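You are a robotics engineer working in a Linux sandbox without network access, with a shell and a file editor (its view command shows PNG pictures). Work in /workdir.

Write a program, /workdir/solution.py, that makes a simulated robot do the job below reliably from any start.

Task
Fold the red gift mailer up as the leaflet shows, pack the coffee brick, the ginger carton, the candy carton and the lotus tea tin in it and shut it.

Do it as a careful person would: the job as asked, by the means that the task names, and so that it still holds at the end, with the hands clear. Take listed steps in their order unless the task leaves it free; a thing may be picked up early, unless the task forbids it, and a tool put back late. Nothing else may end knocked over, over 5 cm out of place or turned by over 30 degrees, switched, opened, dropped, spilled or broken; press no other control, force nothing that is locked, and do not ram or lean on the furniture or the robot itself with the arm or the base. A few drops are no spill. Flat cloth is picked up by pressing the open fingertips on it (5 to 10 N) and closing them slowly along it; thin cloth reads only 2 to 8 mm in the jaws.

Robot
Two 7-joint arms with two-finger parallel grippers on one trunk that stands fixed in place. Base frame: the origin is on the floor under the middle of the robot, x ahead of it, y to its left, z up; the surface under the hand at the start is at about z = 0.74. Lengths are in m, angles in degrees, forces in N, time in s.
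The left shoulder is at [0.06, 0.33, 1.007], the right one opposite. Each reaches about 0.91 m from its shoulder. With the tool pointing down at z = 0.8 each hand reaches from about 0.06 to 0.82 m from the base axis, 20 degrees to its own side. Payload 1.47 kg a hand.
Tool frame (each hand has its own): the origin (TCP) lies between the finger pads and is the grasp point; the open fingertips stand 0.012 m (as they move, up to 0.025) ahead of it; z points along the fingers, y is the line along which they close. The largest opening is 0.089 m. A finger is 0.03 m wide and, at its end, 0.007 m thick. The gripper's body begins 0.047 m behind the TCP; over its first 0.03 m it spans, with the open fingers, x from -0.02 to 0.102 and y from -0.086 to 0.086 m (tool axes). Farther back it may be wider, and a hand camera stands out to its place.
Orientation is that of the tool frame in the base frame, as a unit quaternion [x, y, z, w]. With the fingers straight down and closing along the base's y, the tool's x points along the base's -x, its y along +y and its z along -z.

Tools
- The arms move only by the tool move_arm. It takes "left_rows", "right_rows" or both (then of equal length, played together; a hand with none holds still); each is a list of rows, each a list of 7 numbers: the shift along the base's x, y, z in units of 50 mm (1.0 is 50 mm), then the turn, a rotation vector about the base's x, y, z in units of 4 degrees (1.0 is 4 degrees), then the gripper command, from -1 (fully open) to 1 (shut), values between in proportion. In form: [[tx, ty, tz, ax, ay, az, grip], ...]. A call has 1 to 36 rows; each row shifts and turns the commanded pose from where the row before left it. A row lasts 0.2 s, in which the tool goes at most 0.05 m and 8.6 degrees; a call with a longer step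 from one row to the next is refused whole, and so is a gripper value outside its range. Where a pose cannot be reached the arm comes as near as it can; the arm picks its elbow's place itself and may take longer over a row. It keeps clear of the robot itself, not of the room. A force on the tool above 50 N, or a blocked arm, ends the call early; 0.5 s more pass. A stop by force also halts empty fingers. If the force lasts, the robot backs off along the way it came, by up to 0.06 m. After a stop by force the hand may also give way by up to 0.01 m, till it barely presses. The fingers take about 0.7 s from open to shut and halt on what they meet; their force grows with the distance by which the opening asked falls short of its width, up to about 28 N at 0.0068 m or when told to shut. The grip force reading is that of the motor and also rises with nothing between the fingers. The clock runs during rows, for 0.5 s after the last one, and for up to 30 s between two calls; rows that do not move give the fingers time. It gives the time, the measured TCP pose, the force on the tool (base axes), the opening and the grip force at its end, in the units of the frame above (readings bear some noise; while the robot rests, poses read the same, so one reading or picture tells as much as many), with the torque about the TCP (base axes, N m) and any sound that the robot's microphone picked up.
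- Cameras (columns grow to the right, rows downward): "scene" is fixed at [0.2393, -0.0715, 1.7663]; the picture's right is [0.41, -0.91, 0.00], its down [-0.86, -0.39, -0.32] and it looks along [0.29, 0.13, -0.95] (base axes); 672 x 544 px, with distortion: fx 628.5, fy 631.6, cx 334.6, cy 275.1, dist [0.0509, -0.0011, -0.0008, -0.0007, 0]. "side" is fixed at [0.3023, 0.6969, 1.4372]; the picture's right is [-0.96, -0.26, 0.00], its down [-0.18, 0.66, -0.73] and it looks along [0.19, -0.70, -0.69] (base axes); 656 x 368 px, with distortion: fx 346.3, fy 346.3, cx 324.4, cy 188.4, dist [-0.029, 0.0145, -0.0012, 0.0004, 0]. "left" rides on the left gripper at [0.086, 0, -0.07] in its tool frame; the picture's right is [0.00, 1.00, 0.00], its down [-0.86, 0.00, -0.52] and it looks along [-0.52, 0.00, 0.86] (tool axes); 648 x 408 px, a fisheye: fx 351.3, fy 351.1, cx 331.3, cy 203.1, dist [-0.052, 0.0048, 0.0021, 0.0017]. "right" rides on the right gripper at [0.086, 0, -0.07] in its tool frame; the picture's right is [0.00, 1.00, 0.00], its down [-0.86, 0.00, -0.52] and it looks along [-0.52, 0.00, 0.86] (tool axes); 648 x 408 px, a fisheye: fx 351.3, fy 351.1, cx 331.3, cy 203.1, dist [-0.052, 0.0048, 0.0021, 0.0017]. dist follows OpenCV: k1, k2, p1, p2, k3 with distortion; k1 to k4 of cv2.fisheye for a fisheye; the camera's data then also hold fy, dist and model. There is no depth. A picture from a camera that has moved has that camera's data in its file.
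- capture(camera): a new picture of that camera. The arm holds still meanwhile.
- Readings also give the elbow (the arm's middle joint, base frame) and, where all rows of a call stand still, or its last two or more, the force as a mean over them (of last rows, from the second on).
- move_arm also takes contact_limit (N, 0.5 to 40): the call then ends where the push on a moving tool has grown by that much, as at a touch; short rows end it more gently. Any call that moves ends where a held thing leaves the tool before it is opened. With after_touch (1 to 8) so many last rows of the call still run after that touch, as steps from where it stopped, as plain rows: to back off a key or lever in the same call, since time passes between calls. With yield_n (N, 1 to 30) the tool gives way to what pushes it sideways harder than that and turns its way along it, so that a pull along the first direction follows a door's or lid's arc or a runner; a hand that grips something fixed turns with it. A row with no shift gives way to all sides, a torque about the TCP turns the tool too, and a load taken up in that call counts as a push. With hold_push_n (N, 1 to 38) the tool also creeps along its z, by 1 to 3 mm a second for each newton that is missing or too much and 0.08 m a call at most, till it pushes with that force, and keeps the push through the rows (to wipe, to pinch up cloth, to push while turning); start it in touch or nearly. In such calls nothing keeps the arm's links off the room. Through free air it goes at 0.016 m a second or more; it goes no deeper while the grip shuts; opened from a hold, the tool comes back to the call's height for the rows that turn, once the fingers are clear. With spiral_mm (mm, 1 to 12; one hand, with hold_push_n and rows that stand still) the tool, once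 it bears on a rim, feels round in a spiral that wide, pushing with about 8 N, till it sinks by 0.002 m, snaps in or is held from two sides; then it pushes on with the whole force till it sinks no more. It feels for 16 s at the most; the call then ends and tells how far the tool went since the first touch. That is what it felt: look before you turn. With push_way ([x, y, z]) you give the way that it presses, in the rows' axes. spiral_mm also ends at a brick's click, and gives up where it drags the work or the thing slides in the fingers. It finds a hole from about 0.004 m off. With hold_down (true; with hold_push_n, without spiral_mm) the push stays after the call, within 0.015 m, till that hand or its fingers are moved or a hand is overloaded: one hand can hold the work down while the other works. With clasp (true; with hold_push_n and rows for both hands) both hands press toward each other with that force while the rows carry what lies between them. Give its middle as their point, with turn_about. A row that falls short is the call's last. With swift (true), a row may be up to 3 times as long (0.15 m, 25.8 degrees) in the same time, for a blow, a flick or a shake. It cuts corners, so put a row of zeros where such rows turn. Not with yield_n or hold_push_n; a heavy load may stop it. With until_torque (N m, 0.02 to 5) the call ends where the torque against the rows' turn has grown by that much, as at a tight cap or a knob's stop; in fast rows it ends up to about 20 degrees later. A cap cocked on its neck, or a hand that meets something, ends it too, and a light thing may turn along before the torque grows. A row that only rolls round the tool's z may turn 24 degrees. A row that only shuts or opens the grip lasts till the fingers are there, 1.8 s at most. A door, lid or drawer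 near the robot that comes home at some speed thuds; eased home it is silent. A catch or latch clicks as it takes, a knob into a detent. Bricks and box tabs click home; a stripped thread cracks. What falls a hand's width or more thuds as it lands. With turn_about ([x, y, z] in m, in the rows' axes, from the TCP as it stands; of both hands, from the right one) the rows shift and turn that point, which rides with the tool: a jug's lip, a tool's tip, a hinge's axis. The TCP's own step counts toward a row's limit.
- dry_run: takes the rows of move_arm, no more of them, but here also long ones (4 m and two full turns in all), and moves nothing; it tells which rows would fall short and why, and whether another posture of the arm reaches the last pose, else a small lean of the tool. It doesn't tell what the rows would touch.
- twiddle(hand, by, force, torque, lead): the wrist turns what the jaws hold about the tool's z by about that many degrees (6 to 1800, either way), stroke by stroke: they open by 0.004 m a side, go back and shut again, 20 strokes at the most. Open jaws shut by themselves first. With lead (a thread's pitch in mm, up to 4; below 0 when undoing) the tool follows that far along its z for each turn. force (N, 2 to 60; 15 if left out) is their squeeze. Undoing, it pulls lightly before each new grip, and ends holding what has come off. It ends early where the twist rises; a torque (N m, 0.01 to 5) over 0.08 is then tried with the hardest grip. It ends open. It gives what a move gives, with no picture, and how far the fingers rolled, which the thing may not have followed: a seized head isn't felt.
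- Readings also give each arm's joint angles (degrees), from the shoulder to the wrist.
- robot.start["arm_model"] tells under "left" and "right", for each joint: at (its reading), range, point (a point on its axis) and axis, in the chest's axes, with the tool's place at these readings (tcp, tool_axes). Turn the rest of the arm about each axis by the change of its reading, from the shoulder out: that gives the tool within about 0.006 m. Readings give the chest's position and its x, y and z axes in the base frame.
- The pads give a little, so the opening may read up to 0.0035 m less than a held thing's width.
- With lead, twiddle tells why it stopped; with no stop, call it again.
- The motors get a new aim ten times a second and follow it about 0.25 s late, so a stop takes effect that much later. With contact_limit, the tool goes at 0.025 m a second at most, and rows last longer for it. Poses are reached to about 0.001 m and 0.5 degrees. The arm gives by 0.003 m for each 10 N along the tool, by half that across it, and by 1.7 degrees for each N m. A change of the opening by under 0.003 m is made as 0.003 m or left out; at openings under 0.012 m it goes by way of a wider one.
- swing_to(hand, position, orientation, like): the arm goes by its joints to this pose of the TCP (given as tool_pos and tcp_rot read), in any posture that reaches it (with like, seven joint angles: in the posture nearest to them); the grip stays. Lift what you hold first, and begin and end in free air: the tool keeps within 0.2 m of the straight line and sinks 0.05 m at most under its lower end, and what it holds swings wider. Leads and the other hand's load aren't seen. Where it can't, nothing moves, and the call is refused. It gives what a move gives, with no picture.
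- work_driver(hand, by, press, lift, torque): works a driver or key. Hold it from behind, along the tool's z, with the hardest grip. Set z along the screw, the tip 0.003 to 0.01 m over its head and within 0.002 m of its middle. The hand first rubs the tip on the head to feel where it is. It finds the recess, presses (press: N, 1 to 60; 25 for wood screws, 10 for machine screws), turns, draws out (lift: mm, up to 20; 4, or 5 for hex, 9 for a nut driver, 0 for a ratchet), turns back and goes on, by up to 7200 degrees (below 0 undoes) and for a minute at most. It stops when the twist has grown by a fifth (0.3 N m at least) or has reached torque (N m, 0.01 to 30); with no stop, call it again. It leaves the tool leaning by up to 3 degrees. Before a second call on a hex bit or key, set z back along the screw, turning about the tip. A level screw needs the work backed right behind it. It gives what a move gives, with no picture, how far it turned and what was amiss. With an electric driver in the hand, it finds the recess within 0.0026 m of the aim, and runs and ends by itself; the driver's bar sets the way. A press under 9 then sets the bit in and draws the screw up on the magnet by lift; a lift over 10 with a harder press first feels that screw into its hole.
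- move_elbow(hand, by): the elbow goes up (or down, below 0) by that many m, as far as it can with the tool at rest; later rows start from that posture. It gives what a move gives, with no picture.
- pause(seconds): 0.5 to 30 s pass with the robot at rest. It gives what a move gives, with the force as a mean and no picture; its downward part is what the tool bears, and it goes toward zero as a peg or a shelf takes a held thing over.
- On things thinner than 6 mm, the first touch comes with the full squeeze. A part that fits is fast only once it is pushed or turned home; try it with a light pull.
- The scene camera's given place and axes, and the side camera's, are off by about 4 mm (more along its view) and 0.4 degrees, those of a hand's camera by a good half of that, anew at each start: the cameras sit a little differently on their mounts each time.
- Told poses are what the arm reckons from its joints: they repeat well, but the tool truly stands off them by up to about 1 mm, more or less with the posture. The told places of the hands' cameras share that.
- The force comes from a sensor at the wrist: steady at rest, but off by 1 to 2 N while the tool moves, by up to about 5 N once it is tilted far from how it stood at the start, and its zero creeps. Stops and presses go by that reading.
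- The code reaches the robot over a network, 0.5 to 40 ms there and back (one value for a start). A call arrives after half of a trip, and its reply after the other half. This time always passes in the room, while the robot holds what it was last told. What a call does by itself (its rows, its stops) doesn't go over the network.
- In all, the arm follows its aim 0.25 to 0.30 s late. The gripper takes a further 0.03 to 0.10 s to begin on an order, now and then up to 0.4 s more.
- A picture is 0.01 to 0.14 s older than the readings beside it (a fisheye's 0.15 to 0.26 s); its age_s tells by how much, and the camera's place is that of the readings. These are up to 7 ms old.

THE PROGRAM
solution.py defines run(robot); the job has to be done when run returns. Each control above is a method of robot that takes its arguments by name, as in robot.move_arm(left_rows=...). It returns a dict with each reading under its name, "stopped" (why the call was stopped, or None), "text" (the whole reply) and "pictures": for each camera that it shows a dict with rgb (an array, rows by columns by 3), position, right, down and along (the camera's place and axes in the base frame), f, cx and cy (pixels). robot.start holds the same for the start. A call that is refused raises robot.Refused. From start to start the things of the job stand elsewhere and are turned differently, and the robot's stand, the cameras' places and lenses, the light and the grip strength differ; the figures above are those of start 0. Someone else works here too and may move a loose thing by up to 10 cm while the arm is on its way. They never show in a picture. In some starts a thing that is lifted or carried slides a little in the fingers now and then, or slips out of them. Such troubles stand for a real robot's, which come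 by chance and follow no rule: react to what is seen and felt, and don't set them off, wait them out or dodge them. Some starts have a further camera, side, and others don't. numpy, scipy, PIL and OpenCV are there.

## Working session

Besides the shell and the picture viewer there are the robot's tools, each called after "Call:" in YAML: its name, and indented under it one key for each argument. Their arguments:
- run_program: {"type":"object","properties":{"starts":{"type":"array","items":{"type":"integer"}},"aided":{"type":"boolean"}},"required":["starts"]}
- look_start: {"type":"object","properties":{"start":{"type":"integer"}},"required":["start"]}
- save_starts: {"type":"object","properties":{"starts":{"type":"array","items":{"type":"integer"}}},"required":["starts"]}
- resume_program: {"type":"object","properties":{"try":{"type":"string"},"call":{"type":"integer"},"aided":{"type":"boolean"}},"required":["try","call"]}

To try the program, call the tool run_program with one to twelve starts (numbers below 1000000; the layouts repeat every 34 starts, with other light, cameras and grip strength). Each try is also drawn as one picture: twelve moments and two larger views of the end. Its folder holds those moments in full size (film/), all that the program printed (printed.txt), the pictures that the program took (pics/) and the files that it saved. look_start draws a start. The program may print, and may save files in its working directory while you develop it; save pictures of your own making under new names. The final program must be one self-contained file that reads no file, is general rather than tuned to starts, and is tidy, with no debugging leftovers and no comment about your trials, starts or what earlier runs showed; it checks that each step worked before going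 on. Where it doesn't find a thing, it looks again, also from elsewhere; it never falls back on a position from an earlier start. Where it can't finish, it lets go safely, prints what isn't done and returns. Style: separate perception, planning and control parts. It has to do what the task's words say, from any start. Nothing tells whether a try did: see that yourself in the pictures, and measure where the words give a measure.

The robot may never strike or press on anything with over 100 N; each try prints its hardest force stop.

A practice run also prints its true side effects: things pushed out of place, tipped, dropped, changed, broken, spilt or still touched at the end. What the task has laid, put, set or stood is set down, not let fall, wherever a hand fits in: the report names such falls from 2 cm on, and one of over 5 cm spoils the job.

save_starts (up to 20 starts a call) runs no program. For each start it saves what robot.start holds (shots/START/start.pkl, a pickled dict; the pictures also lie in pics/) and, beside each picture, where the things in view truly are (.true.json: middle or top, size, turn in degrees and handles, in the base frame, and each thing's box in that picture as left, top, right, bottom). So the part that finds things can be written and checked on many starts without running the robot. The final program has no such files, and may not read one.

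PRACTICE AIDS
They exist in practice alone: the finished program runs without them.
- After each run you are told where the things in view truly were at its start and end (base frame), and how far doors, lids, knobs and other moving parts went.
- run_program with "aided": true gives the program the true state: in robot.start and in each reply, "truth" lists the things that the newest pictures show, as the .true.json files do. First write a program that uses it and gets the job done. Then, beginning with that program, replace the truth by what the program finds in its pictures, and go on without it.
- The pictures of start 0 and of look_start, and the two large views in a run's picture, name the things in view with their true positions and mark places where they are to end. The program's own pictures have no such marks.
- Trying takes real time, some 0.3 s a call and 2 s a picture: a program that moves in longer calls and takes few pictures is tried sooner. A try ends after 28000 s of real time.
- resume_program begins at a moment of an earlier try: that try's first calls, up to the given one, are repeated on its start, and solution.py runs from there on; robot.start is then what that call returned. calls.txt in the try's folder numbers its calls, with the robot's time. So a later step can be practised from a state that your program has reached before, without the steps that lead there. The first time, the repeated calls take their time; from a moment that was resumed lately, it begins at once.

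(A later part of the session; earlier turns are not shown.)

Call:
run_program:
  starts: [133]
  aided: true

```text
start 133: the program ran to its end; ended at 177 s after 136 calls; force stops 0; side effects: none; picture: runs/074_start133/film.png
truly, at the start (base frame, m): red gift mailer middle [0.525, 0.094, 0.741], turned -87.0 degrees; coffee brick middle [0.708, 0.323, 0.753], turned 153.0 degrees; red gift mailer inside top [0.529, 0.094, 0.743], turned -87.0 degrees; ginger carton middle [0.732, 0.448, 0.752], turned 174.0 degrees; candy carton middle [0.417, -0.236, 0.751], turned -43.0 degrees; lotus tea tin middle [0.708, -0.386, 0.753], turned -97.0 degrees; red gift mailer left inner wall middle [0.515, 0.292, 0.741], turned to 0.0 degrees (shut 90.0, open 0.0); red gift mailer left wall top middle [0.516, 0.26, 0.741], turned to 0.0 degrees (shut 90.0, open 0.0); red gift mailer left back ear middle [0.607, 0.225, 0.741], turned to 0.0 degrees (shut 90.0, open 0.0); red gift mailer left outer wall middle [0.518, 0.227, 0.741], turned to -0.0 degrees (shut 90.0, open 0.0); red gift mailer left lid wing middle [0.698, 0.217, 0.741], turned to 0.0 degrees (shut 90.0, open 0.0); red gift mailer left front ear middle [0.43, 0.216, 0.741], turned to -0.0 degrees (shut 90.0, open 0.0); red gift mailer right inner wall middle [0.535, -0.104, 0.741], turned to 0.0 degrees (shut 90.0, open 0.0); red gift mailer right front ear middle [0.442, -0.037, 0.741], turned to -0.0 degrees (shut 90.0, open 0.0); red gift mailer back wall middle [0.615, 0.099, 0.741], turned to -0.0 degrees (shut 90.0, open 0.0); red gift mailer right wall top middle [0.533, -0.072, 0.741], turned to 0.0 degrees (shut 90.0, open 0.0)
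truly, at the end (base frame, m): red gift mailer middle [0.487, 0.001, 0.741], turned -89.0 degrees; coffee brick middle [0.708, 0.323, 0.753], turned 153.0 degrees; red gift mailer inside top [0.491, 0.001, 0.743], turned -89.0 degrees; ginger carton middle [0.732, 0.448, 0.752], turned 174.0 degrees; candy carton middle [0.39, -0.306, 0.751], turned -90.0 degrees; lotus tea tin middle [0.708, -0.386, 0.753], turned -97.0 degrees; red gift mailer left lid wing middle [0.583, 0.116, 0.854], turned to 0.1 degrees (shut 90.0, open 0.0); red gift mailer right front ear middle [0.419, -0.127, 0.769], turned to -3.4 degrees (shut 90.0, open 0.0); red gift mailer right lid wing middle [0.584, -0.112, 0.855], turned to 1.5 degrees (shut 90.0, open 0.0); red gift mailer right inner wall middle [0.489, -0.197, 0.743], turned to -0.0 degrees (shut 90.0, open 0.0); red gift mailer right wall top middle [0.488, -0.165, 0.742], turned to 0.1 degrees (shut 90.0, open 0.0); red gift mailer left inner wall middle [0.485, 0.199, 0.742], turned to -0.0 degrees (shut 90.0, open 0.0); red gift mailer right outer wall middle [0.488, -0.132, 0.742], turned to 0.7 degrees (shut 90.0, open 0.0); red gift mailer left front ear middle [0.418, 0.127, 0.769], turned to -0.9 degrees (shut 90.0, open 0.0); red gift mailer left back ear middle [0.553, 0.128, 0.769], turned to -0.9 degrees (shut 90.0, open 0.0); red gift mailer left wall top middle [0.485, 0.167, 0.742], turned to 0.1 degrees (shut 90.0, open 0.0)
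truly, parts that move: red gift mailer left inner wall turns from 90 (shut) to 0 (open) degrees: 0 at the start, 0 to 0 on the way, -0 at the end; red gift mailer left wall top turns from 90 (shut) to 0 (open) degrees: 0 at the start, 0 to 0.2 on the way, 0.1 at the end; red gift mailer left back ear turns from 90 (shut) to 0 (open) degrees: 0 at the start, -0.9 to 0.1 on the way, -0.9 at the end; red gift mailer left outer wall turns from 90 (shut) to 0 (open) degrees: -0 at the start, -0.2 to 0.8 on the way, 0.5 at the end; red gift mailer left lid wing turns from 90 (shut) to 0 (open) degrees: 0 at the start, 0 to 0.1 on the way, 0.1 at the end; red gift mailer left front ear turns from 90 (shut) to 0 (open) degrees: -0 at the start, -6.7 to -0 on the way, -0.9 at the end; red gift mailer right inner wall turns from 90 (shut) to 0 (open) degrees: 0 at the start, 0 to 0 on the way, -0 at the end; red gift mailer right front ear turns from 90 (shut) to 0 (open) degrees: -0 at the start, -29.1 to 54.6 on the way, -3.4 at the end
done
```

```bash
cd /workdir && cat src/h_job.py && cat src/f_fold.py && cat dev/mk.sh && cat dev/final.py
```

```text
# ======================================================================================
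# The job
# ======================================================================================

STEPS = {
    "fold the front wall up": fold_front_wall,
    "fold the back wall up": fold_back_wall,
    "turn the four ears in": turn_ears_in,
    "fold the right side wall": fold_right_side,
    "fold the left side wall": fold_left_side,
    **{f"pack the {name}": partial(pack, name=name) for name in SLOTS},
    "tuck the lid's flaps in": tuck_flaps_in,
    "press the lid shut": press_lid_shut,
}


def carry_out(arms, eyes, step):
    """Do a step, starting it anew from a fresh look if it goes wrong; tells whether it got done."""
    for attempt in range(3):
        try:
            if attempt and eyes.mailer and eyes.mailer.angles:
                arms.move({side: [halfway(arms.aim[side], before(eyes.mailer.box, side), side)] for side in SIDES})
                look_over(arms, eyes, WALLS)
            step(arms, eyes)
            return True
        except (Trouble, arms.robot.Refused) as trouble:
            print("Trouble:", trouble)
            note("trouble", ["side", "scene"])
            arms.withdraw()
            if isinstance(trouble, Stuck):
                break
    return False


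def run(robot):
    arms = Arms(robot)
    eyes = Eyes(robot, arms)
    for index, step in enumerate(STEPS.values()):
        if not carry_out(arms, eyes, step):
            print("Not done:", "; ".join(list(STEPS)[index:]))
            return
    print("The mailer is folded, packed and shut.")


# ======================================================================================
# Planning: folding the tray
# ======================================================================================

SET_TIME = 6.0
HANGING = on_table(430, 0, -90)
HELD = 88.0
WALLS = {"front": 6, "back": 6, "lid": 5}


def before(box, side):
    """A hand's place for looking at the mailer from the front."""
    return box @ tool((side * 220, -90, 230), leaning(side * 22), -Y)


def beside(box, side):
    """A hand's place for looking down on the mailer from its side."""
    return box @ tool((side * 230, -10, 260), leaning(side * 40), -side * X)


def ear_pinch(side):
    return tool((side * (EAR_X + 13), -89, MID), -side * X, -Y, CARD)


def wall_pinch(side, wide):
    """A grip on the flat front wall from its free edge; a wide one leans away from the other hand."""
    if wide:
        return tool((side * 58, -91, MID), (-side * sin(24), cos(24), 0), -side * X, CARD)
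    return tool((side * 28, -91, MID), Y, -side * X, CARD)


def wing_pinch(side):
    return tool((side * 112, 200, MID), (-side * cos(12), -sin(12), 0), Y, CARD)


def on_front(box, side, angle, wide=False):
    return box @ folded("front", {"front": angle}) @ wall_pinch(side, wide)


def lift_ear(arms, box, side):
    """Catch a front ear's edge with one pad and bend the ear up, while the other hand holds the blank down."""
    def pad(x, z, lean=4.0):
        return box @ tool((side * x, -86, z), leaning(side * lean), -Y, 60, (0, -side * 30)), 60

    def holder(z):
        return box @ tool((-side * 45, -86, z), leaning(-side * 20), -Y, 0, (0, side * 4.4)), 0

    other = -side
    arms.move({other: [holder(40)], side: [pad(162, 40)]})
    arms.move({other: [holder(5)], side: [pad(162, 2)]}, pace=12, settle=1)
    arms.press(other, 16)
    free, x, z = arms.force(side), 162.0, 2.0
    while (arms.force(side) - free)[2] < 0.6 and z > -3:
        z -= 0.8
        arms.go(side, pad(x, z), settle=2)
    while side * (arms.force(side) - free) @ box[:3, 0] < 5.5:
        x -= 1.5
        if x < 140:
            raise Trouble("the pad missed the ear's edge")
        arms.go(side, pad(x, z), settle=2)
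    edge = apply(inverse(box) @ arms.pose(side), (0, -side * 30, finger_reach(60))) * (side, 1, 1)
    load = edge[0] - x
    arms.go(side, *(pad(edge[0] - EAR_LENGTH * (1 - cos(a)) - load * cos(a),
                        z + (edge[2] - z) * min(1, a / 10) + (EAR_LENGTH - load) * sin(a), 4 + a / 4)
                    for a in steps(0, 42, 2)), settle=1)
    arms.go(side, pad(165, 36, 14), pace=12)


def pinch_ear(arms, box, side):
    def ramp(x, z):
        return box @ tool((side * x, -86, z), leaning(side * 35), -Y, 40, (0, -side * 20)), 40

    grip = box @ folded(("front ear", side), {("front ear", side): 55}) @ ear_pinch(side)
    arms.go(side, ramp(165, 12))
    arms.go(side, ramp(163, 5), ramp(118, 5), (grip, 14), pace=7)
    arms.pinch([side], "a front ear")


def raise_front(arms, box, side):
    """Raise the front wall by its pinched ear, hand the wall over and flatten the ear again."""
    def on_ear(angle):
        return box @ folded(("front ear", side), {("front ear", side): 55, "front": angle}) @ ear_pinch(side)

    other = -side
    arms.lift_off(other)
    arms.go(other, (backed(on_front(box, other, 80), 110), 30))
    arms.go(side, *map(on_ear, steps(0, 64, 5)))
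    note("wall up")
    arms.go(other, backed(on_front(box, other, 64), 50), on_front(box, other, 64), pace=20)
    arms.pinch([other], "the front wall")
    note("handover")
    arms.grip({side: 30})
    arms.go(side, on_ear(64) @ shift(x=55, z=-20))

    def flatten(x, y, z=18):
        return box @ tool((side * x, y, z), leaning(side * 10), -Y, 0, (15, 0)), 0

    arms.move({other: [on_front(box, other, a) for a in (72, 80, 88)],
               side: [flatten(160, 0, 90), flatten(145, -15, 50), flatten(145, -15)]})
    arms.go(side, flatten(147, -60), flatten(145, -82), pace=14)
    note("ear flat")
    arms.go(side, flatten(147, -50), flatten(200, -30, 110))


def set_front(arms, eyes, side):
    """Draw the blank straight by its pinched front wall and bend that well past upright so that it stays up."""
    box = on_table(np.clip(eyes.mailer.box[0, 3], NEAREST, TRAY[0, 3]), 0, -90)
    eyes.mailer = Mailer(box, {**eyes.mailer.angles, "front": 75})
    arms.go(side, on_front(box, side, 88), pace=20)
    arms.go(side, *(on_front(box, side, a) for a in steps(88, 140, 6)))
    arms.wait(SET_TIME)
    note("front over")
    arms.go(side, *(on_front(box, side, a) for a in steps(140, 84, 8)))


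def raise_back(arms, eyes, goal, side):
    """Let the blank hang by its front wall, take a wing and fold the back wall while setting it down at the goal."""
    def on_wing(where, angle, lead):
        return where @ folded("lid", {"back": angle, "lid": lead}) @ wing_pinch(side)

    other, start, box, height, held = -side, eyes.mailer.box, HANGING, 210, 60
    ready = box @ tool((side * 230, 150, 290), leaning(side * 40), Y)
    arms.go(side, ready @ turn(Z, side * -170), ready @ turn(Z, side * -85), ready)
    lifting = ((start, 3, 70), (start, 20, held), (start, 90, held), (box, height, held))
    arms.move({other: [on_front(raised(where, lift), other, angle) for where, lift, angle in lifting],
               side: [(ready, 60)]}, settle=2)
    for _ in range(3):
        require(arms.holds(other), "the blank slipped out of the fingers")
        slope, back = eyes.find_slope(eyes.look(*SIDES, scene=True), box, height, held)
        grip = on_wing(tipped(box, height, slope), back, -2)
        arms.go(side, raised(backed(grip, 110), 60), backed(grip, 60))
        arms.go(side, grip, pace=20)
        note("at wing")
        arms.grip({side: 0})
        if arms.holds(side):
            break
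        arms.go(side, (backed(grip, 60), 60), raised(backed(grip, 110), 60), ready, settle=2)
    require(arms.holds(side), "the fingers missed a lid wing")
    paths = {side: [], other: []}
    for angle in steps(0, 100, 5):
        share = min(1.0, (1 - cos(angle)) / 0.5)
        where = blend(box, goal, share)
        lift = np.interp(angle, (0, 15, 65), (height, height - 30, 0))
        paths[other].append(on_front(raised(where, lift), other, np.interp(angle, (0, 40, 80, 100), (held, 98, 98, 76))))
        paths[side].append(on_wing(tipped(where, lift + 1, slope * max(0, 1 - angle / 35)), angle, min(angle / 2, 8)))
    arms.move(paths)
    note("back up")
    eyes.mailer = Mailer(goal, {"front": 75, "back": 10})
    require(all(map(arms.holds, SIDES)), "the blank slipped out of the fingers")


def set_back(arms, box, side):
    """Bend the back wall well past upright so that it stays up; the lid is bent back out of the way."""
    def on_wing(angle, slope):
        return box @ folded("lid", {"back": angle, "lid": slope - angle}) @ wing_pinch(side)

    other = -side
    arms.go(side, on_wing(106, 115), on_wing(112, 122))
    arms.grip({other: 24})
    clear = backed(on_front(box, other, 76), 50)
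    arms.go(other, clear, *(shift(*box[:3, :3] @ (other * x, -30, z)) @ clear for x, z in ((30, 0), (130, 20))))
    arms.go(side, *(on_wing(a, np.interp(a, (112, 122, 146), (122, 130, 108))) for a in steps(112, 146, 4)))
    arms.wait(SET_TIME)
    note("back over",['scene','side'])
    arms.go(side, *(on_wing(a, np.interp(a, (110, 146), (84, 108))) for a in steps(146, 110, 8)))
    arms.grip({side: 60})
    arms.go(side, backed(on_wing(100, 78), 70))
    note("released",['scene','side'])


def take_front(arms, box, side):
    """Pinch the standing front wall from above."""
    grip = on_front(box, side, HELD - 4, True)
    arms.go(side, (backed(grip, 55), 45))
    arms.go(side, grip, pace=25)
    arms.pinch([side], "the front wall")
    arms.go(side, on_front(box, side, HELD, True))


def leave(arms, side, gap=30):
    arms.grip({side: gap})
    arms.go(side, backed(arms.aim[side], 65))


def fold_ears(arms, box, side):
    """Sweep a fingertip round the two ears of one side while the other hand holds the front wall."""
    def back(angle):
        z = np.interp(angle, (-25, 50, 140), (20, 34, 26))
        tip = apply(folded(("back ear", side), {"back": 80, ("back ear", side): angle}), (side * 146, 81, 0))
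        corner = np.interp(angle, (60, 110), (15, -15)), 0
        return box @ tool((tip[0], tip[1], z), leaning(side * 48), -Y, 0, corner), 0

    def front(angle, z=20):
        tip = apply(folded(("front ear", side), {"front": HELD, ("front ear", side): angle}), (side * 146, -80, 0))
        corner = np.interp(angle, (60, 110), (-15, 15)), side * 7
        return box @ tool((tip[0], tip[1], z), leaning(side * 12), -Y, 0, corner), 0

    def outside(waypoint, x, z):
        return shift(*box[:3, :3] @ (side * x, 0, z)) @ waypoint[0], 0

    arms.go(side, outside(back(-25), 70, 70), outside(back(-25), 10, 10), back(-25))
    arms.go(side, *map(back, steps(-25, 158, 10)))
    arms.wait(3)
    note("back ear",['side','scene'])
    arms.go(side, *map(back, steps(158, 60, 20)), outside(back(60), 60, 60), outside(front(-35), 30, 70), front(-35))
    arms.go(side, *map(front, steps(-35, 158, 10)))
    arms.wait(3)
    note("front ear")
    arms.go(side, *map(front, steps(158, 70, 20)), front(70, 90))
    note("ears",['side','scene'])


def take_back(arms, box, side, angle, goal):
    """Pinch a back ear and draw the back wall up by it."""
    grip = box @ tool((side * (EAR_X + 1), 33, 30), -Z, -Y, CARD)
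    arms.go(side, (raised(grip, 60), 40), settle=1)
    arms.go(side, grip, pace=25)
    arms.pinch([side], "a back ear")
    crease = apply(box, (0, WALL_Y, MID))
    arms.go(side, *(turn(box[:3, 0], (goal - angle) * share, crease) @ grip for share in (0.5, 1)), pace=5, settle=1)


def take_ears(arms, box, side):
    """Pinch both ears of one side together."""
    grip = box @ tool((side * EAR_X, 0, 21), -Z, -Y, CARD)
    arms.go(side, (raised(grip, 65), 40), settle=1)
    arms.go(side, grip, pace=25, settle=1)
    arms.grip({side: 12})
    arms.pinch([side], "the ears")


def square_walls(arms, eyes, side):
    """Push the pinched ears down, which draws the front and back walls upright."""
    angles = eyes.mailer.angles
    for _ in range(5):
        lacking = min(89 - (angles["front"] + angles["back"]) / 2, 91.5 - max(angles["front"], angles["back"]))
        if lacking < 1.3:
            break
        arms.go(side, raised(arms.aim[side], -0.9 * lacking - 1), pace=4, settle=1)
        note("pushed")
        expected = {wall: angles[wall] + 0.8 * lacking for wall in ("front", "back")}
        angles = eyes.find_mailer(eyes.look(*SIDES, scene=True), {"front": 4, "back": 4, "lid": 3}, expected).angles
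    arms.relax(side)
    note("relaxed", ["side", "scene"])


def straddle(box, side, inner, outer, z):
    """The fingers astride a side wall, with their pads this far from the mailer's middle."""
    return box @ tool((side * (inner + outer) / 2, -5, z), -Z, -Y, outer - inner), outer - inner


def roll_side(arms, box, side):
    """Tilt the mailer to get a finger under a side wall, raise the wall and roll it over the ears."""
    def finger(x, z, lean, gap=0.0, y=-12.0):
        """The finger nearer the mailer's middle, placed by the back of its tip."""
        return box @ tool((side * x, y, z), leaning(side * lean), -Y, gap, (0, side * (gap / 2 + 7))), gap

    def under(angle):
        return finger(SIDE_X + 102 * cos(angle), 102 * sin(angle), np.interp(angle, (20, 90), (50, 15)))

    def over(angle):
        lean, gap = np.interp(angle, (0, 70), (15, 0)), np.interp(angle, (10, 70), (0, 56))
        return finger(SIDE_X - 4 - 43 * sin(angle), 62 + 43 * cos(angle), lean, gap, -5)

    def tilted(angle):
        return box @ turn(Y, -side * angle, -side * SIDE_X * X) @ inverse(box) @ holding

    other = -side
    holding = arms.aim[other]
    arms.move({other: [tilted(3), tilted(9)], side: [finger(260, 90, 35), finger(255, 25, 50)]})
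    arms.go(side, finger(245, 16, 50), finger(208, 16, 50), pace=20)
    note("under")
    arms.move({other: [tilted(a) for a in (6, 3, 1, 0)], side: [under(a) for a in (16, 24, 30, 36)]})
    arms.go(side, *map(under, steps(36, 90, 8)), *map(over, steps(0, 90, 10)))
    wall("over", side)


def regather_side(arms, box, side):
    """Get the fingers round a side wall that has sprung part way open, and stand it up."""
    def swung(angle):
        pose, gap = straddle(box, side, 63, 119, 62)
        return box @ turn(Y, side * angle, side * SIDE_X * X) @ inverse(box) @ pose, gap

    arms.go(side, straddle(box, side, 80, 136, 110), (backed(swung(45)[0], 45), 56))
    arms.go(side, *map(swung, (45, 30, 15, 0)), pace=15)


def latch_side(arms, box, side):
    """Draw the inner wall down and stroke it until its two tabs click into the floor; tells whether they did."""
    def go(*places, **options):
        arms.go(side, *(straddle(box, side, *place) for place in places), **options)

    clicks = arms.clicks + 2
    go((63, 119, 52), (65, 109, 48), (68, 108, 36), (73, 108, 20), (76, 108, 6), pace=8)
    go((80, 106, 6), (84, 105.5, 6), (88, 105, 7), (92, 105, 8), settle=1)
    wall("nearly", side)
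    arms.grip({side: 0})
    wall("pinched", side)
    arms.go(side, straddle(box, side, 100, 109, 9)[0], pace=4, settle=1)
    wall("drawn", side)
    go((98, 112, 9), settle=3)
    wall("eased", side)
    go((99, 113, 3), pace=2, settle=2)
    wall("stroked", side)
    go((86, 114, 5), settle=1)
    wall("opened", side)
    go((86, 114, 78))
    seat_side(arms, box, side)
    wall("seated", side)
    return arms.clicks >= clicks


def seat_side(arms, box, side):
    """Press on a rolled wall's top until its tabs are home."""
    def tip(z):
        return box @ tool((side * 99, -5, z), -Z, -Y), 0

    arms.go(side, tip(78), tip(70), settle=2)
    free, z = arms.force(side), 62
    while (arms.force(side) - free)[2] < 22 and z > 44:
        z -= 3
        arms.go(side, tip(z), pace=4, settle=1)
    arms.go(side, tip(78))


def fold_side(arms, box, side):
    roll_side(arms, box, side)
    for attempt in range(4):
        with suppress(Trouble):
            if attempt:
                print(f"The {NAME[side]} side wall has not clicked home yet.")
                regather_side(arms, box, side)
            if latch_side(arms, box, side):
                return
    raise Stuck("the tabs of a side wall did not click home")


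def on_side(box, side, z=32):
    return box @ tool((side * 100, -5, z), -Z, -Y, 9)


def take_side(arms, box, side):
    """Pinch a finished side wall from above."""
    arms.go(side, (on_side(box, side, 78), 30), settle=1)
    arms.go(side, on_side(box, side), pace=25)
    arms.pinch([side], "a side wall", 9)


def look_over(arms, eyes, loose, expected=None):
    """Stand back with both hands and see how the mailer stands."""
    box = eyes.mailer.box
    arms.stand({LEFT: beside(box, LEFT), RIGHT: before(box, RIGHT)})
    views = eyes.look(*SIDES, scene=True)
    eyes.find_mailer(views, loose, expected)
    return views


def rolled(side):
    return {(panel, side): 90 for panel in ("outer", "strip", "inner", "front ear", "back ear")}


def stand_ready(arms):
    """Bring the hands into the postures in which they fold the front and back walls."""
    for side, posture in ((LEFT, ELBOW_WIDE), (RIGHT, ELBOW_OUT)):
        arms.stand({side: FACING @ tool((side * 200, 420, 200), -Z, -Y)}, posture)


def fold_front_wall(arms, eyes):
    lay_blank(arms, eyes)
    keep("laid")
    box = eyes.mailer.box
    stand_ready(arms)
    lift_ear(arms, box, RIGHT)
    note("ear lifted")
    pinch_ear(arms, box, RIGHT)
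    note("ear pinched")
    raise_front(arms, box, RIGHT)
    set_front(arms, eyes, LEFT)


def fold_back_wall(arms, eyes):
    if not arms.holds(LEFT):
        grip = on_front(eyes.mailer.box, LEFT, eyes.mailer.angles["front"] + 4)
        stand_ready(arms)
        arms.go(LEFT, (halfway(arms.aim[LEFT], backed(grip, 110), LEFT), 45), backed(grip, 110), backed(grip, 55))
        arms.go(LEFT, grip, pace=20)
        arms.pinch([LEFT], "the front wall")
        note("retaken")
        set_front(arms, eyes, LEFT)
    raise_back(arms, eyes, TRAY, RIGHT)
    set_back(arms, TRAY, RIGHT)
    arms.go(RIGHT, raised(arms.aim[RIGHT], 40))
    eyes.mailer = Mailer(TRAY @ shift(y=-12), {"front": 77, "back": 75, "lid": -10})
    look_over(arms, eyes, {"front": 8, "back": 8, "lid": 10, ("front ear", RIGHT): 10})
    require(min(eyes.mailer.angles["front"], eyes.mailer.angles["back"]) > 55, "a wall did not stay up")


def turn_ears_in(arms, eyes):
    box = eyes.mailer.box
    take_front(arms, box, LEFT)
    fold_ears(arms, box, RIGHT)
    arms.stand({RIGHT: beside(box, RIGHT)})
    take_front(arms, box, RIGHT)
    leave(arms, LEFT)
    fold_ears(arms, box, LEFT)
    leave(arms, RIGHT)
    ears = [(ear, side) for ear in ("front ear", "back ear") for side in SIDES]
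    views = look_over(arms, eyes, {**WALLS, **dict.fromkeys(ears, 4)}, {"front": 80, "back": 68, **dict.fromkeys(ears, 86)})
    note("ears done", ["side", "scene"])
    require(all(likeliest(views, eyes.mailer, ear, (86, 20, 0)) == 86 for ear in ears), "an ear did not stay in")


def fold_right_side(arms, eyes):
    mailer = eyes.mailer
    take_back(arms, mailer.box, RIGHT, mailer.angles["back"], mailer.angles["front"] + 1)
    note("back taken", ["side", "scene"])
    box = eyes.find_mailer(eyes.look(*SIDES, scene=True), WALLS, {"back": mailer.angles["front"]}).box
    take_ears(arms, box, LEFT)
    note("ears pinched", ["side", "scene"])
    leave(arms, RIGHT)
    arms.stand({RIGHT: beside(box, RIGHT)})
    square_walls(arms, eyes, LEFT)
    fold_side(arms, eyes.mailer.box, RIGHT)
    eyes.mailer.angles.update(rolled(RIGHT), front=89, back=89)


def fold_left_side(arms, eyes):
    box = eyes.mailer.box
    take_side(arms, box, RIGHT)
    leave(arms, LEFT)
    fold_side(arms, box, LEFT)
    eyes.mailer = Mailer(PACKING, {**eyes.mailer.angles, **rolled(LEFT)})
    arms.go(RIGHT, on_side(PACKING, RIGHT), pace=15, settle=1)
    leave(arms, RIGHT)
    arms.stand({side: before(PACKING, side) for side in SIDES})
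    views = eyes.look(*SIDES, scene=True)
    mailer = eyes.find_mailer(views, {"lid": 8})
    note("tray", ["side", "scene"])
    require(all(likeliest(views, mailer, ("outer", side), (90, 45, 10)) == 90 for side in SIDES), "a side wall sprang open")
#!/bin/sh
cd /workdir; cat src/[a-z]*.py dev/real.py > solution.py; printf 'def main(arms):\n' >> solution.py; sed 's/^/    /' >> solution.py; python -m py_compile solution.py
"""Builds the final solution.py: src without the development lines."""
import glob,re,ast,sys
src=''.join(open(f).read() for f in sorted(glob.glob('/workdir/src/[a-z]*.py')))
out=[l for l in src.split('\n') if not re.match(r'\s+(note|report|wall|inhand|inbox|log|keep)\(',l)]
s='\n'.join(out).replace('met = arms.feel','arms.feel')
T=ast.parse(s); import builtins
defined={n.name for n in ast.walk(T) if isinstance(n,(ast.FunctionDef,ast.ClassDef))}|{n.id for n in ast.walk(T) if isinstance(n,ast.Name) and isinstance(n.ctx,ast.Store)}|{a.arg for n in ast.walk(T) if isinstance(n,ast.arguments) for a in n.args+n.kwonlyargs+[x for x in(n.vararg,n.kwarg) if x]}|{(a.asname or a.name) for n in ast.walk(T) if isinstance(n,(ast.Import,ast.ImportFrom)) for a in n.names}|{n.name for n in ast.walk(T) if isinstance(n,ast.ExceptHandler)}
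used={n.id for n in ast.walk(T) if isinstance(n,ast.Name) and isinstance(n.ctx,ast.Load)}; attrs={n.attr for n in ast.walk(T) if isinstance(n,ast.Attribute)}
print('undefined',used-defined-set(dir(builtins)),'unused',{d for d in defined-used-attrs if d and not d.startswith('_')})
print('lines',len(out),'longest',max(map(len,out)))
open(sys.argv[1] if len(sys.argv)>1 else '/workdir/solution.py','w').write(s)
```

```bash
cd /workdir && cat runs/074_start133/log.txt | head -80; ls runs/074_start133; sed -n 80,140p runs/074_start133/calls.txt | cut -c1-160
```

```text
   see blank [522.9  94.8 -87.1] err [-2.1  0.8 -0.1]  n 1356 1.00
   see coffee brick [706.6 323.5 -27.9] err [-1.4  0.5 -0.9] n 107 0.74 like 0.87
   see ginger carton [730.3 447.2  -6. ] err [-1.7 -0.8 -0. ] n 87 0.78 like 1.00
   see candy carton [ 415.5 -236.9  -42.5] err [-1.5 -0.9  0.5] n 170 0.73 like 1.00
   see lotus tea tin [ 705.5 -384.5    0. ] err [-2.5  1.5  0. ] n 119 0.83 like 0.99
goal [475.   0.]
   see candy carton [ 417.6 -235.1  -41.9] err [0.6 0.9 1.1] n 33 0.79 like 0.94
[gripped candy carton] t 33.3 ([0.525, 0.094, 0.741], -87.0, 0) 
     l F[-0.  -0.  -0.1] w88.8 -65 42 106 115 -41 81 -148 | r F[0.2 0.1 0.4] w39.6 -68 29 78 146 -50 39 -87
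   >> 37.0 stopped in row 4 (right hand): the force on the tool changed by as much as was asked; the commanded pose now lies on the row's line, as far along as the tool got
set down at [-0.9 -0.2  0.8] [-0.4  0.2  1.5]
   see mailer [522.9  94.9 -87.1] err [-2.1  0.9 -0.1]  n 490 1.00
[pressing] t 49.9 ([0.525, 0.094, 0.742], -87.0, 0) 
     l F[-0.7  0.   3.7] w0.0 -54 63 73 114 -64 59 -102 | r F[-0.3 -1.2  4. ] w0.0 -25 67 70 99 -65 61 -86
[drawn] t 52.9 ([0.484, 0.005, 0.742], -88.0, 0) 
     l F[0.5 1.2 4.4] w0.0 -44 61 73 119 -66 56 -87 | r F[1.4 2.1 4.5] w0.0 -48 61 74 121 -67 55 -88
   see mailer [481.9   4.7 -88.3] err [-1.1  0.7 -0.3]  n 528 0.98
   see blank [481.7   4.6 -88.3] err [-1.3  0.6 -0.3]  n 1473 1.00
   see coffee brick [706.6 322.7 -28.5] err [-1.4 -0.3 -1.5] n 90 0.68 like 0.85
   see ginger carton [730.2 446.3  -6.1] err [-1.8 -1.7 -0.1] n 87 0.80 like 1.00
   see candy carton [ 388.9 -304.9  -86.6] err [-1.1  1.1  3.4] n 113 0.57 like 1.00
   see lotus tea tin [ 705.4 -384.7   -0. ] err [-2.6  1.3  0. ] n 123 0.84 like 1.00
KEPT laid 68.9
[ear lifted] t 98.1 ([0.484, 0.004, 0.742], -88.0, 0) rf=15
     l F[-3.4  4.4 16.3] w0.0 -53 78 80 138 -87 55 -95 | r F[ 0.1 -0.2 -0.2] w59.7 -68 54 87 145 -63 46 -116
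[ear pinched] t 103.2 ([0.484, 0.004, 0.742], -88.0, 0) rf=55
     l F[-2.3  2.6 15.7] w0.0 -53 78 80 139 -87 54 -95 | r F[ 1.1 -0.6 -0.6] w2.7 -72 69 72 147 -71 31 -125
[wall up] t 110.4 ([0.483, 0.005, 0.742], -87.0, 0) F=63 rf=54
     l F[ 0.  -0.2 -0.2] w30.0 -42 49 100 129 -62 72 -1 | r F[-0.1 -2.1  2.7] w3.3 -44 86 70 94 -19 87 -127
[handover] t 113.7 ([0.483, 0.005, 0.742], -88.0, 0) F=64 rf=54
     l F[ 0.1  0.4 -0.2] w2.7 -30 44 80 139 -92 58 24 | r F[-0.1 -2.2  3.2] w2.7 -44 86 70 94 -19 87 -127
[ear flat] t 120.8 ([0.483, 0.004, 0.742], -88.0, 0) F=87 rf=-29
     l F[-0.8  0.3  1.4] w2.7 -32 56 80 125 -67 63 -4 | r F[ 1.2 -0.2  0. ] w0.0 -62 56 82 140 -67 50 -114
[front over] t 131.8 ([0.483, -0.001, 0.741], -90.0, 0) F=139 rf=-8 lf=-7
     l F[-0.2 -2.   1.8] w3.3 -5 81 68 61 -32 108 -37 | r F[ 0.3 -0.1  0.1] w0.0 -73 57 96 131 -54 64 -129
KEPT s1 133.8
   see slope [-16.3  -0.4   0.6  -1.5  -1.1   0.2   0.1] 319 0.9465875370919882 17
[at wing] t 146.3 ([0.427, -0.001, 0.935], -90.0, 17) F=44 rf=-3
     l F[ 0.3  0.1 -0.8] w2.7 -55 43 128 137 -64 79 9 | r F[ 0.6 -2.5 -1.8] w60.0 -45 82 64 82 25 72 -10
[back up] t 152.9 ([0.499, -0.001, 0.742], -90.0, 0) F=76 B=93 L=16 rf=-3
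     l F[-2.7  1.4 -2. ] w3.3 -32 49 78 130 -78 57 4 | r F[ 3.7 -3.4 -0.5] w3.3 -77 90 78 131 -15 30 -108
[back over] t 165.8 ([0.496, 0.001, 0.742], -88.0, 0) L=-28 rf=-3 rb=-6 rw=2
     l F[ 0.2  0.2 -0.1] w24.0 -76 54 109 151 -71 64 -9 | r F[-2.2 -4.7 12.4] w3.3 -82 91 74 138 -18 28 -111
[released] t 171.2 ([0.487, 0.001, 0.741], -89.0, 0) F=77
     l F[ 0.3  0.  -0.1] w24.0 -76 54 109 151 -71 64 -9 | r F[ 0.7 -1.7 -1.5] w60.3 -73 83 79 112 -3 52 -85
   see mailer [485.1   1.4 -89.3] err [-1.9  0.4 -0.3] F=77(?) B=76(?) L=-8(?) rf=-3(-3) n 558 0.95
KEPT s2 177.0
[end] t 177.0 ([0.487, 0.001, 0.741], -89.0, 0) rf=-3
     l F[-0.9 -1.3  0.1] w24.0 -87 78 112 124 -38 74 -50 | r F[ 0.4 -0.4 -0.1] w60.3 -93 71 121 138 -41 78 -130
calls.txt
film
film.png
laid.pkl
log.txt
pics
printed.txt
s1.pkl
s2.pkl
solution.py
survey.pkl
80 97.0 s move_arm
81 98.1 s move_arm
82 98.1 s capture
83 99.3 s move_arm
84 102.1 s move_arm
85 103.2 s move_arm
86 103.2 s capture
87 104.4 s move_arm
88 107.2 s move_arm
89 110.4 s move_arm
90 110.4 s capture
91 112.3 s move_arm
92 113.7 s move_arm
93 113.7 s capture
94 114.9 s move_arm
95 116.0 s move_arm
96 119.0 s move_arm
97 120.8 s move_arm
98 120.8 s capture
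99 122.2 s move_arm
100 122.9 s move_arm
101 125.3 s move_arm
102 131.8 s pause
103 131.8 s capture
104 133.8 s move_arm
105 139.7 s move_arm
106 142.5 s move_arm
107 142.5 s capture
108 142.5 s capture
109 142.6 s capture
110 145.2 s move_arm
111 146.3 s move_arm
112 146.3 s capture
113 147.7 s move_arm
114 152.9 s move_arm
115 152.9 s capture
116 153.9 s move_arm
117 155.0 s move_arm
118 157.0 s move_arm
119 159.3 s move_arm
120 165.8 s pause
121 165.8 s capture
122 165.8 s capture
123 167.5 s move_arm
124 170.3 s move_arm
125 171.2 s move_arm
126 171.2 s capture
127 171.3 s capture
128 172.0 s move_arm
129 175.4 s move_arm
130 176.3 s swing_to
131 177.0 s swing_to
132 177.0 s capture
133 177.1 s capture
134 177.1 s capture
135 177.4 s capture
136 177.4 s capture
```

```bash
cd /workdir && cat src/c_control.py && cat dev/real.py
```

```text
# ======================================================================================
# Control
# ======================================================================================

# Joint angles from which an arm stays clear of its limits; the camera's bearing is added to the last one.
ELBOW_UP = (-10, 5, 10, 112, 0, 72, -180)
ELBOW_OUT = (-70, 60, 95, 125, -50, 70, -130)
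ELBOW_WIDE = (-60, 88, 95, 115, -60, 80, -125)
ELBOW_LOW = (-81, 90, 116, 124, -48, 81, -132)


class Arms:
    """Moves the hands through tool poses and keeps track of what they were told."""

    def __init__(self, robot):
        self.robot = robot
        self.reading, self.clicks = robot.start, 0
        self.aim = {side: self.pose(side) for side in SIDES}
        self.asked = {side: self.gap(side) if self.gap(side) > 11 else 0.0 for side in SIDES}

    def pose(self, side):
        pose = shift(*np.multiply(self.reading[NAME[side] + "_tool_pos"], 1000))
        pose[:3, :3] = Rotation.from_quat(self.reading[NAME[side] + "_tcp_rot"]).as_matrix()
        return pose

    def gap(self, side):
        return 1000 * self.reading[NAME[side] + "_grip_width"]

    def force(self, side):
        steady = self.reading.get(NAME[side] + "_mean force")
        return np.array(self.reading[NAME[side] + "_wrist_force"] if steady is None else steady)

    def _row(self, side, move=(0, 0, 0), spin=(0, 0, 0)):
        grip = np.clip(1 - 2 * self.asked[side] / FULL_GAP, -1, 1)
        return [*(float(v) / 50 for v in move), *(float(v) / 4 for v in spin), float(grip)]

    def _play(self, rows, **options):
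        self.reading = self.robot.move_arm(**{NAME[side] + "_rows": rows[side] for side in rows}, **options)
        self.clicks += (self.reading.get("heard") or "").count("click")
        return self.reading["stopped"]

    def _rows(self, paths, pace, spin_pace, settle):
        """Rows for all hands, and for each row the number of the waypoint that it leads to."""
        rows, leads = {side: [] for side in paths}, []
        for index in range(max(map(len, paths.values()))):
            legs, count = {}, 1
            for side, path in paths.items():
                goal = path[min(index, len(path) - 1)]
                goal, self.asked[side] = goal if isinstance(goal, tuple) else (goal, self.asked[side])
                legs[side] = goal[:3, 3] - self.aim[side][:3, 3], rotation_between(self.aim[side], goal)
                count = max(count, np.linalg.norm(legs[side][0]) / pace, np.linalg.norm(legs[side][1]) / spin_pace)
                self.aim[side] = goal
            count = int(np.ceil(count - 1e-6))
            leads += [index] * count
            for side, (move, spin) in legs.items():
                rows[side] += [self._row(side, move / count, spin / count)] * count
        for side in rows:
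            rows[side] += [self._row(side)] * settle
        return rows, leads + leads[-1:] * settle

    def move(self, paths, pace=45.0, spin_pace=8.4, settle=0, carrying=False):
        """Play the hands' paths together; a waypoint is a pose or a (pose, opening) pair."""
        for attempt in range(3):
            rows, leads = self._rows(paths, pace, spin_pace, settle)
            for first in range(0, len(leads), 36):
                stopped = self._play({side: rows[side][first:first + 36] for side in rows})
                if stopped:
                    break
            else:
                goals = {side: [self.aim[side]] for side in paths}
                try:
                    return self._check_arrival(paths, settle)
                except Trouble:
                    if attempt:
                        raise
                    paths = goals
                    continue
            self.aim.update({side: self.pose(side) for side in paths})
            if "left the tool" not in stopped:
                raise Trouble("a move was stopped: " + stopped)
            if carrying:
                raise Slipped(stopped)
            paths = {side: self._rest_of(side, path) for side, path in paths.items()}
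        raise Trouble("a move was stopped again and again")

    def _rest_of(self, side, path):
        places = [(goal[0] if isinstance(goal, tuple) else goal)[:3, 3] for goal in path]
        return path[int(np.argmin(np.linalg.norm(places - self.aim[side][:3, 3], axis=1))):]

    def _check_arrival(self, sides, settled=False):
        """Make sure that the hands got there; a free hand at rest also shows where its aim truly lies."""
        for side in sides:
            pose = self.pose(side)
            miss = np.linalg.norm(pose[:3, 3] - self.aim[side][:3, 3])
            twist = np.linalg.norm(rotation_between(pose, self.aim[side]))
            if miss > 4 + 0.8 * np.linalg.norm(self.force(side)) or twist > 4:
                self.aim[side] = pose
                raise Trouble(f"the {NAME[side]} hand fell short of a pose by {miss:.0f} mm and {twist:.0f} degrees")
            if settled and np.linalg.norm(self.force(side)) < 2.5:
                self.aim[side] = blend(self.aim[side], pose, 0.5)

    def go(self, side, *path, **options):
        self.move({side: list(path)}, **options)

    def feel(self, goals, newtons):
        """Go straight toward poses until a tool meets something; tells whether one did."""
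        rows, leads = self._rows({side: [goal] for side, goal in goals.items()}, 4.0, 8.4, 0)
        for first in range(0, len(leads), 36):
            if self._play({side: rows[side][first:first + 36] for side in rows}, contact_limit=newtons):
                self.aim.update({side: self.pose(side) for side in goals})
                return True
        return False

    def grip(self, gaps):
        """Open or shut the fingers where the hands stand."""
        self.asked.update(gaps)
        self._play({side: [self._row(side)] * 2 for side in gaps})

    def holds(self, side, thickness=CARD):
        return -2 < self.gap(side) - thickness < 2.5

    def pinch(self, sides, what, thickness=CARD):
        """Shut the fingers on a part of the mailer and make sure that they have it."""
        self.grip(dict.fromkeys(sides, 0))
        require(all(self.holds(side, thickness) for side in sides), f"the fingers missed {what}")

    def press(self, side, newtons, rows=8):
        """Bear down with the fingertips, and keep doing so while the other hand works."""
        self._play({side: [self._row(side)] * rows}, hold_push_n=newtons, push_way=[0.0, 0.0, -1.0], hold_down=True)
        self.aim[side] = self.pose(side)

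    def lift_off(self, side):
        """End a press by rising clear of it."""
        self._play({side: [self._row(side, move=25 * Z)] * 2 + [self._row(side)]})
        self.aim[side] = self.pose(side)

    def swing(self, side, pose, posture=ELBOW_OUT):
        """Go to a pose through free air, into the posture nearest to the given one."""
        joints = (*posture[:6], posture[6] + bearing(pose, side))
        try:
            self.reading = self.robot.swing_to(
                hand=NAME[side], position=(pose[:3, 3] / 1000).tolist(),
                orientation=Rotation.from_matrix(pose[:3, :3]).as_quat().tolist(), like=[float(a) for a in joints])
        except self.robot.Refused:
            return self.go(side, pose)
        self.aim[side] = pose
        self._check_arrival([side])

    def stand(self, poses, posture=ELBOW_OUT):
        """Bring the hands to rest in free air, each in a good posture."""
        self.move({side: [pose] for side, pose in poses.items()})
        for side, pose in poses.items():
            self.swing(side, pose, posture)

    def relax(self, side):
        """Take the strain out of an arm that bears on something."""
        self.go(side, shift(*(self.pose(side) - self.aim[side])[:3, 3]) @ self.aim[side], settle=1)

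    def wait(self, seconds):
        self.reading = self.robot.pause(seconds=seconds)

    def withdraw(self):
        """Lower what the hands hold until it rests on something, let go and back away upward."""
        self.wait(0.5)
        self.aim = {side: self.pose(side) for side in SIDES}
        holding = [side for side in SIDES if self.gap(side) > self.asked[side] + 1.5]
        if holding:
            drop = min(self.aim[side][2, 3] for side in holding) - TABLE - 25
            self.feel({side: raised(self.aim[side], -max(drop, 1)) for side in holding}, 4)
            self.grip({side: min(FULL_GAP, self.gap(side) + (6 if self.gap(side) > 30 else 20)) for side in holding})
        for side in SIDES:
            clear = backed(self.aim[side], 60)
            with suppress(Trouble):
                self.go(side, clear, raised(clear, max(0, TABLE + 280 - clear[2, 3])), pace=15)


import builtins,pickle
LOGF=open('log.txt','w')
def log(*a,**k): builtins.print(*a,file=LOGF,flush=True)
print=log
def keep(tag):
    pickle.dump(dict(mounts=eyes.mounts,box=eyes.mailer.box,angles=eyes.mailer.angles,goods=eyes.goods,table=vars(eyes.table),asked=ARMS.asked,aim=ARMS.aim),open(tag+'.pkl','wb')); print('KEPT',tag,ARMS.reading['time'])
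def restore(path):
    d=pickle.load(open('/workdir/runs/'+path+'.pkl','rb')); eyes.mounts=d['mounts']; eyes.mailer=Mailer(d['box'],d['angles']); eyes.goods=d['goods']; eyes.table=Table.__new__(Table); vars(eyes.table).update(d['table']); ARMS.asked=d['asked']; ARMS.aim=d['aim']
np.set_printoptions(precision=1,suppress=True,linewidth=200)
SH={'front wall':'F','back wall':'B','lid':'L','tuck flap':'T','right outer wall':'Ro','right wall top':'Rt','right inner wall':'Ri','left outer wall':'Lo','left wall top':'Lt','left inner wall':'Li','right front ear':'rf','left front ear':'lf','right back ear':'rb','left back ear':'lb','right lid wing':'rw','left lid wing':'lw'}
CAMS=['side']; INBOX=False
def truth(cams=None):
    T={}
    for c in cams or CAMS:
        for t in ROBOT.capture(camera=c).get('truth',[]): T[t['name']]=t
    return T
def note(tag,cams=None):
    T=truth(['side','scene','left','right'] if INBOX else cams); LAST.update(T); m=T.get('red gift mailer'); r=ARMS.reading
    print(f'[{tag}] t',r['time'],(m['centre'],m['yaw'],m['tilt']) if m else None,' '.join(f"{v}={T['red gift mailer '+k]['now']:.0f}" for k,v in SH.items() if 'red gift mailer '+k in T and abs(T['red gift mailer '+k]['now'])>1.5))
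    INBOX and inbox()
    print('    ',' | '.join(f"{NAME[s][0]} F{ARMS.force(s)} w{ARMS.gap(s):.1f} "+' '.join('%.0f'%a for a in r[NAME[s]+'_joint angles']) for s in SIDES))
    return T
def tb():
    for c in('scene','side','left','right'):
        t=truth([c]).get('red gift mailer')
        if t: return on_table(t['centre'][0]*1e3,t['centre'][1]*1e3,t['yaw'])
def tg(name):
    for c in('scene','side','left','right'):
        t=truth([c]).get(name)
        if t: return on_table(t['centre'][0]*1e3,t['centre'][1]*1e3,t['yaw'])
LAST={}
def inhand(grip,side):
    t=LAST.get(grip.name)
    if t:
        e=ARMS.pose(side)@inverse(grip.pose); c=apply(inverse(e),np.array(t['centre'])*1e3)-(0,0,GOODS[grip.name][2]/2)
        print('   inhand',grip.name,c,'yaw %.0f'%wrap(t['yaw']-yaw_of(e),180),'tilt',t['tilt'])
def inbox():
    m=LAST.get('red gift mailer')
    if m:
        b=on_table(m['centre'][0]*1e3,m['centre'][1]*1e3,m['yaw'])
        print('   inbox',' | '.join('%s %s %.0f/%s'%(n[:3],apply(inverse(b),np.array(LAST[n]['centre'])*1e3),wrap(LAST[n]['yaw']-m['yaw'],180),LAST[n]['tilt']) for n in GOODS if n in LAST and np.hypot(*apply(inverse(b),np.array(LAST[n]['centre'])*1e3)[:2])<150))
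KEY={'front':'front wall','back':'back wall','lid':'lid','tuck':'tuck flap'}
def tname(p): return 'red gift mailer '+(KEY[p] if p in KEY else NAME[p[1]]+' '+{'outer':'outer wall','inner':'inner wall','strip':'wall top','wing':'lid wing'}.get(p[0],p[0]))
def report(tag,what,fit,extra=()):
    if isinstance(what,Mailer):
        t=LAST.get('red gift mailer'); f=figures_of(what.box)
        e=np.array([f[0]-t['centre'][0]*1e3,f[1]-t['centre'][1]*1e3,wrap(f[2]-t['yaw'])]) if t else None
        ang=' '.join('%s=%.0f(%s)'%(SH[tname(p)[16:]],what.angles[p],'%.0f'%LAST[tname(p)]['now'] if tname(p) in LAST else '?') for p in dict(extra))
        print('   see',tag,f,'err',e,ang,'n',fit.support,'%.2f'%fit.share)
    else:
        t=LAST.get(tag); f=np.array([*what[:2,3],yaw_of(what)])
        e=np.array([f[0]-t['centre'][0]*1e3,f[1]-t['centre'][1]*1e3,0 if 'tin' in tag else wrap(f[2]-t['yaw'],180)]) if t else None
        print('   see',tag,f,'err',e,'n',fit.support,'%.2f'%fit.share,'like %.2f'%extra)
KEYS=[]
class Spy:
    def __init__(s,r): s.r=r; s.start=r.start; s.Refused=r.Refused
    def __getattr__(s,k):
        f=getattr(s.r,k)
        def g(**kw):
            r=f(**kw); t=r.get('text','')
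            LAST.update({t['name']:t for t in r.get('truth') or []}) if k=='capture' else LAST.clear()
            if k!='capture':
                odd=[l for l in t.split('\n') if l and not l.startswith(('time','left_','right_','chest','truth','truly')) and 'joints allow' not in l]
                if odd and 'heard' in t and not KEYS: KEYS.append(1); print('KEYS',[(k,v) for k,v in r.items() if 'heard' in k or 'sound' in k])
                if odd: print('   >>',r.get('time'),' / '.join(odd)[:330])
            return r
        return g
_ca=Arms._check_arrival
def _check(self,sides,settled=False):
    for s in sides:
        d=self.pose(s)[:3,3]-self.aim[s][:3,3]; f=np.linalg.norm(self.force(s))
        if np.linalg.norm(d)>2+0.6*f: print('   miss',NAME[s],self.reading['time'],d,'F %.1f'%f,[l for l in self.reading['text'].split('\n') if 'allow' in l or 'short' in l])
    _ca(self,sides,settled)
Arms._check_arrival=_check
def run(robot):
    global ROBOT,ARMS,eyes
    ROBOT=Spy(robot); ARMS=Arms(ROBOT); eyes=Eyes(ROBOT,ARMS)
    try: main(ARMS)
    except Trouble as e: print('TROUBLE',e); builtins.print('TROUBLE',e); note('trouble')
    finally:
        if RECORD: dump()
REC=[]
_look=Eyes.look
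def _rec(self,*sides,scene=False):
    V=_look(self,*sides,scene=scene)
    if RECORD:
        for v in V: REC.append(dict(cam=v.camera,pic=v.lens,hands={s:self.arms.pose(s) for s in SIDES},gaps={s:self.arms.gap(s) for s in SIDES},truth=dict(LAST),t=self.arms.reading['time']))
    return V
Eyes.look=_rec; RECORD=True
def dump(name='survey.pkl'):
    import pickle; pickle.dump(REC,open(name,'wb'))
def wall(tag,side):
    T=truth(['side','scene','left','right']); n='red gift mailer '+NAME[side]; m=T.get('red gift mailer')
    try: o,t,i=(T[n+k]['now'] for k in(' outer wall',' wall top',' inner wall'))
    except KeyError: print(tag,'?'); return
    x=SIDE_X+59.1*cos(o)+6.8*cos(o+t)+60*cos(o+t+i); z=MID+59.1*sin(o)+6.8*sin(o+t)+60*sin(o+t+i)
    print('<%s> %.1f %.1f %.1f tab x %.1f z %.1f'%(tag,o,t,i,x,z),' '.join('%s=%.1f'%(SH[k],T['red gift mailer '+k]['now']) for k in ('front wall','back wall',NAME[side]+' front ear',NAME[side]+' back ear') if 'red gift mailer '+k in T),m and (m['centre'],m['tilt']),'F',ARMS.force(side),'w %.1f'%ARMS.gap(side),'tip',apply(inverse(eyes.mailer.box)@ARMS.pose(side),(0,0,finger_reach(ARMS.gap(side)))),'clicks',ARMS.clicks)

def job(first=0,last=99):
    for i,(name,step) in list(enumerate(STEPS.items()))[first:last]:
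        if not carry_out(ARMS,eyes,step):
            log('NOT DONE',name); builtins.print('NOT DONE',name); return
        keep('s%d'%(i+1))
    builtins.print('done')
```

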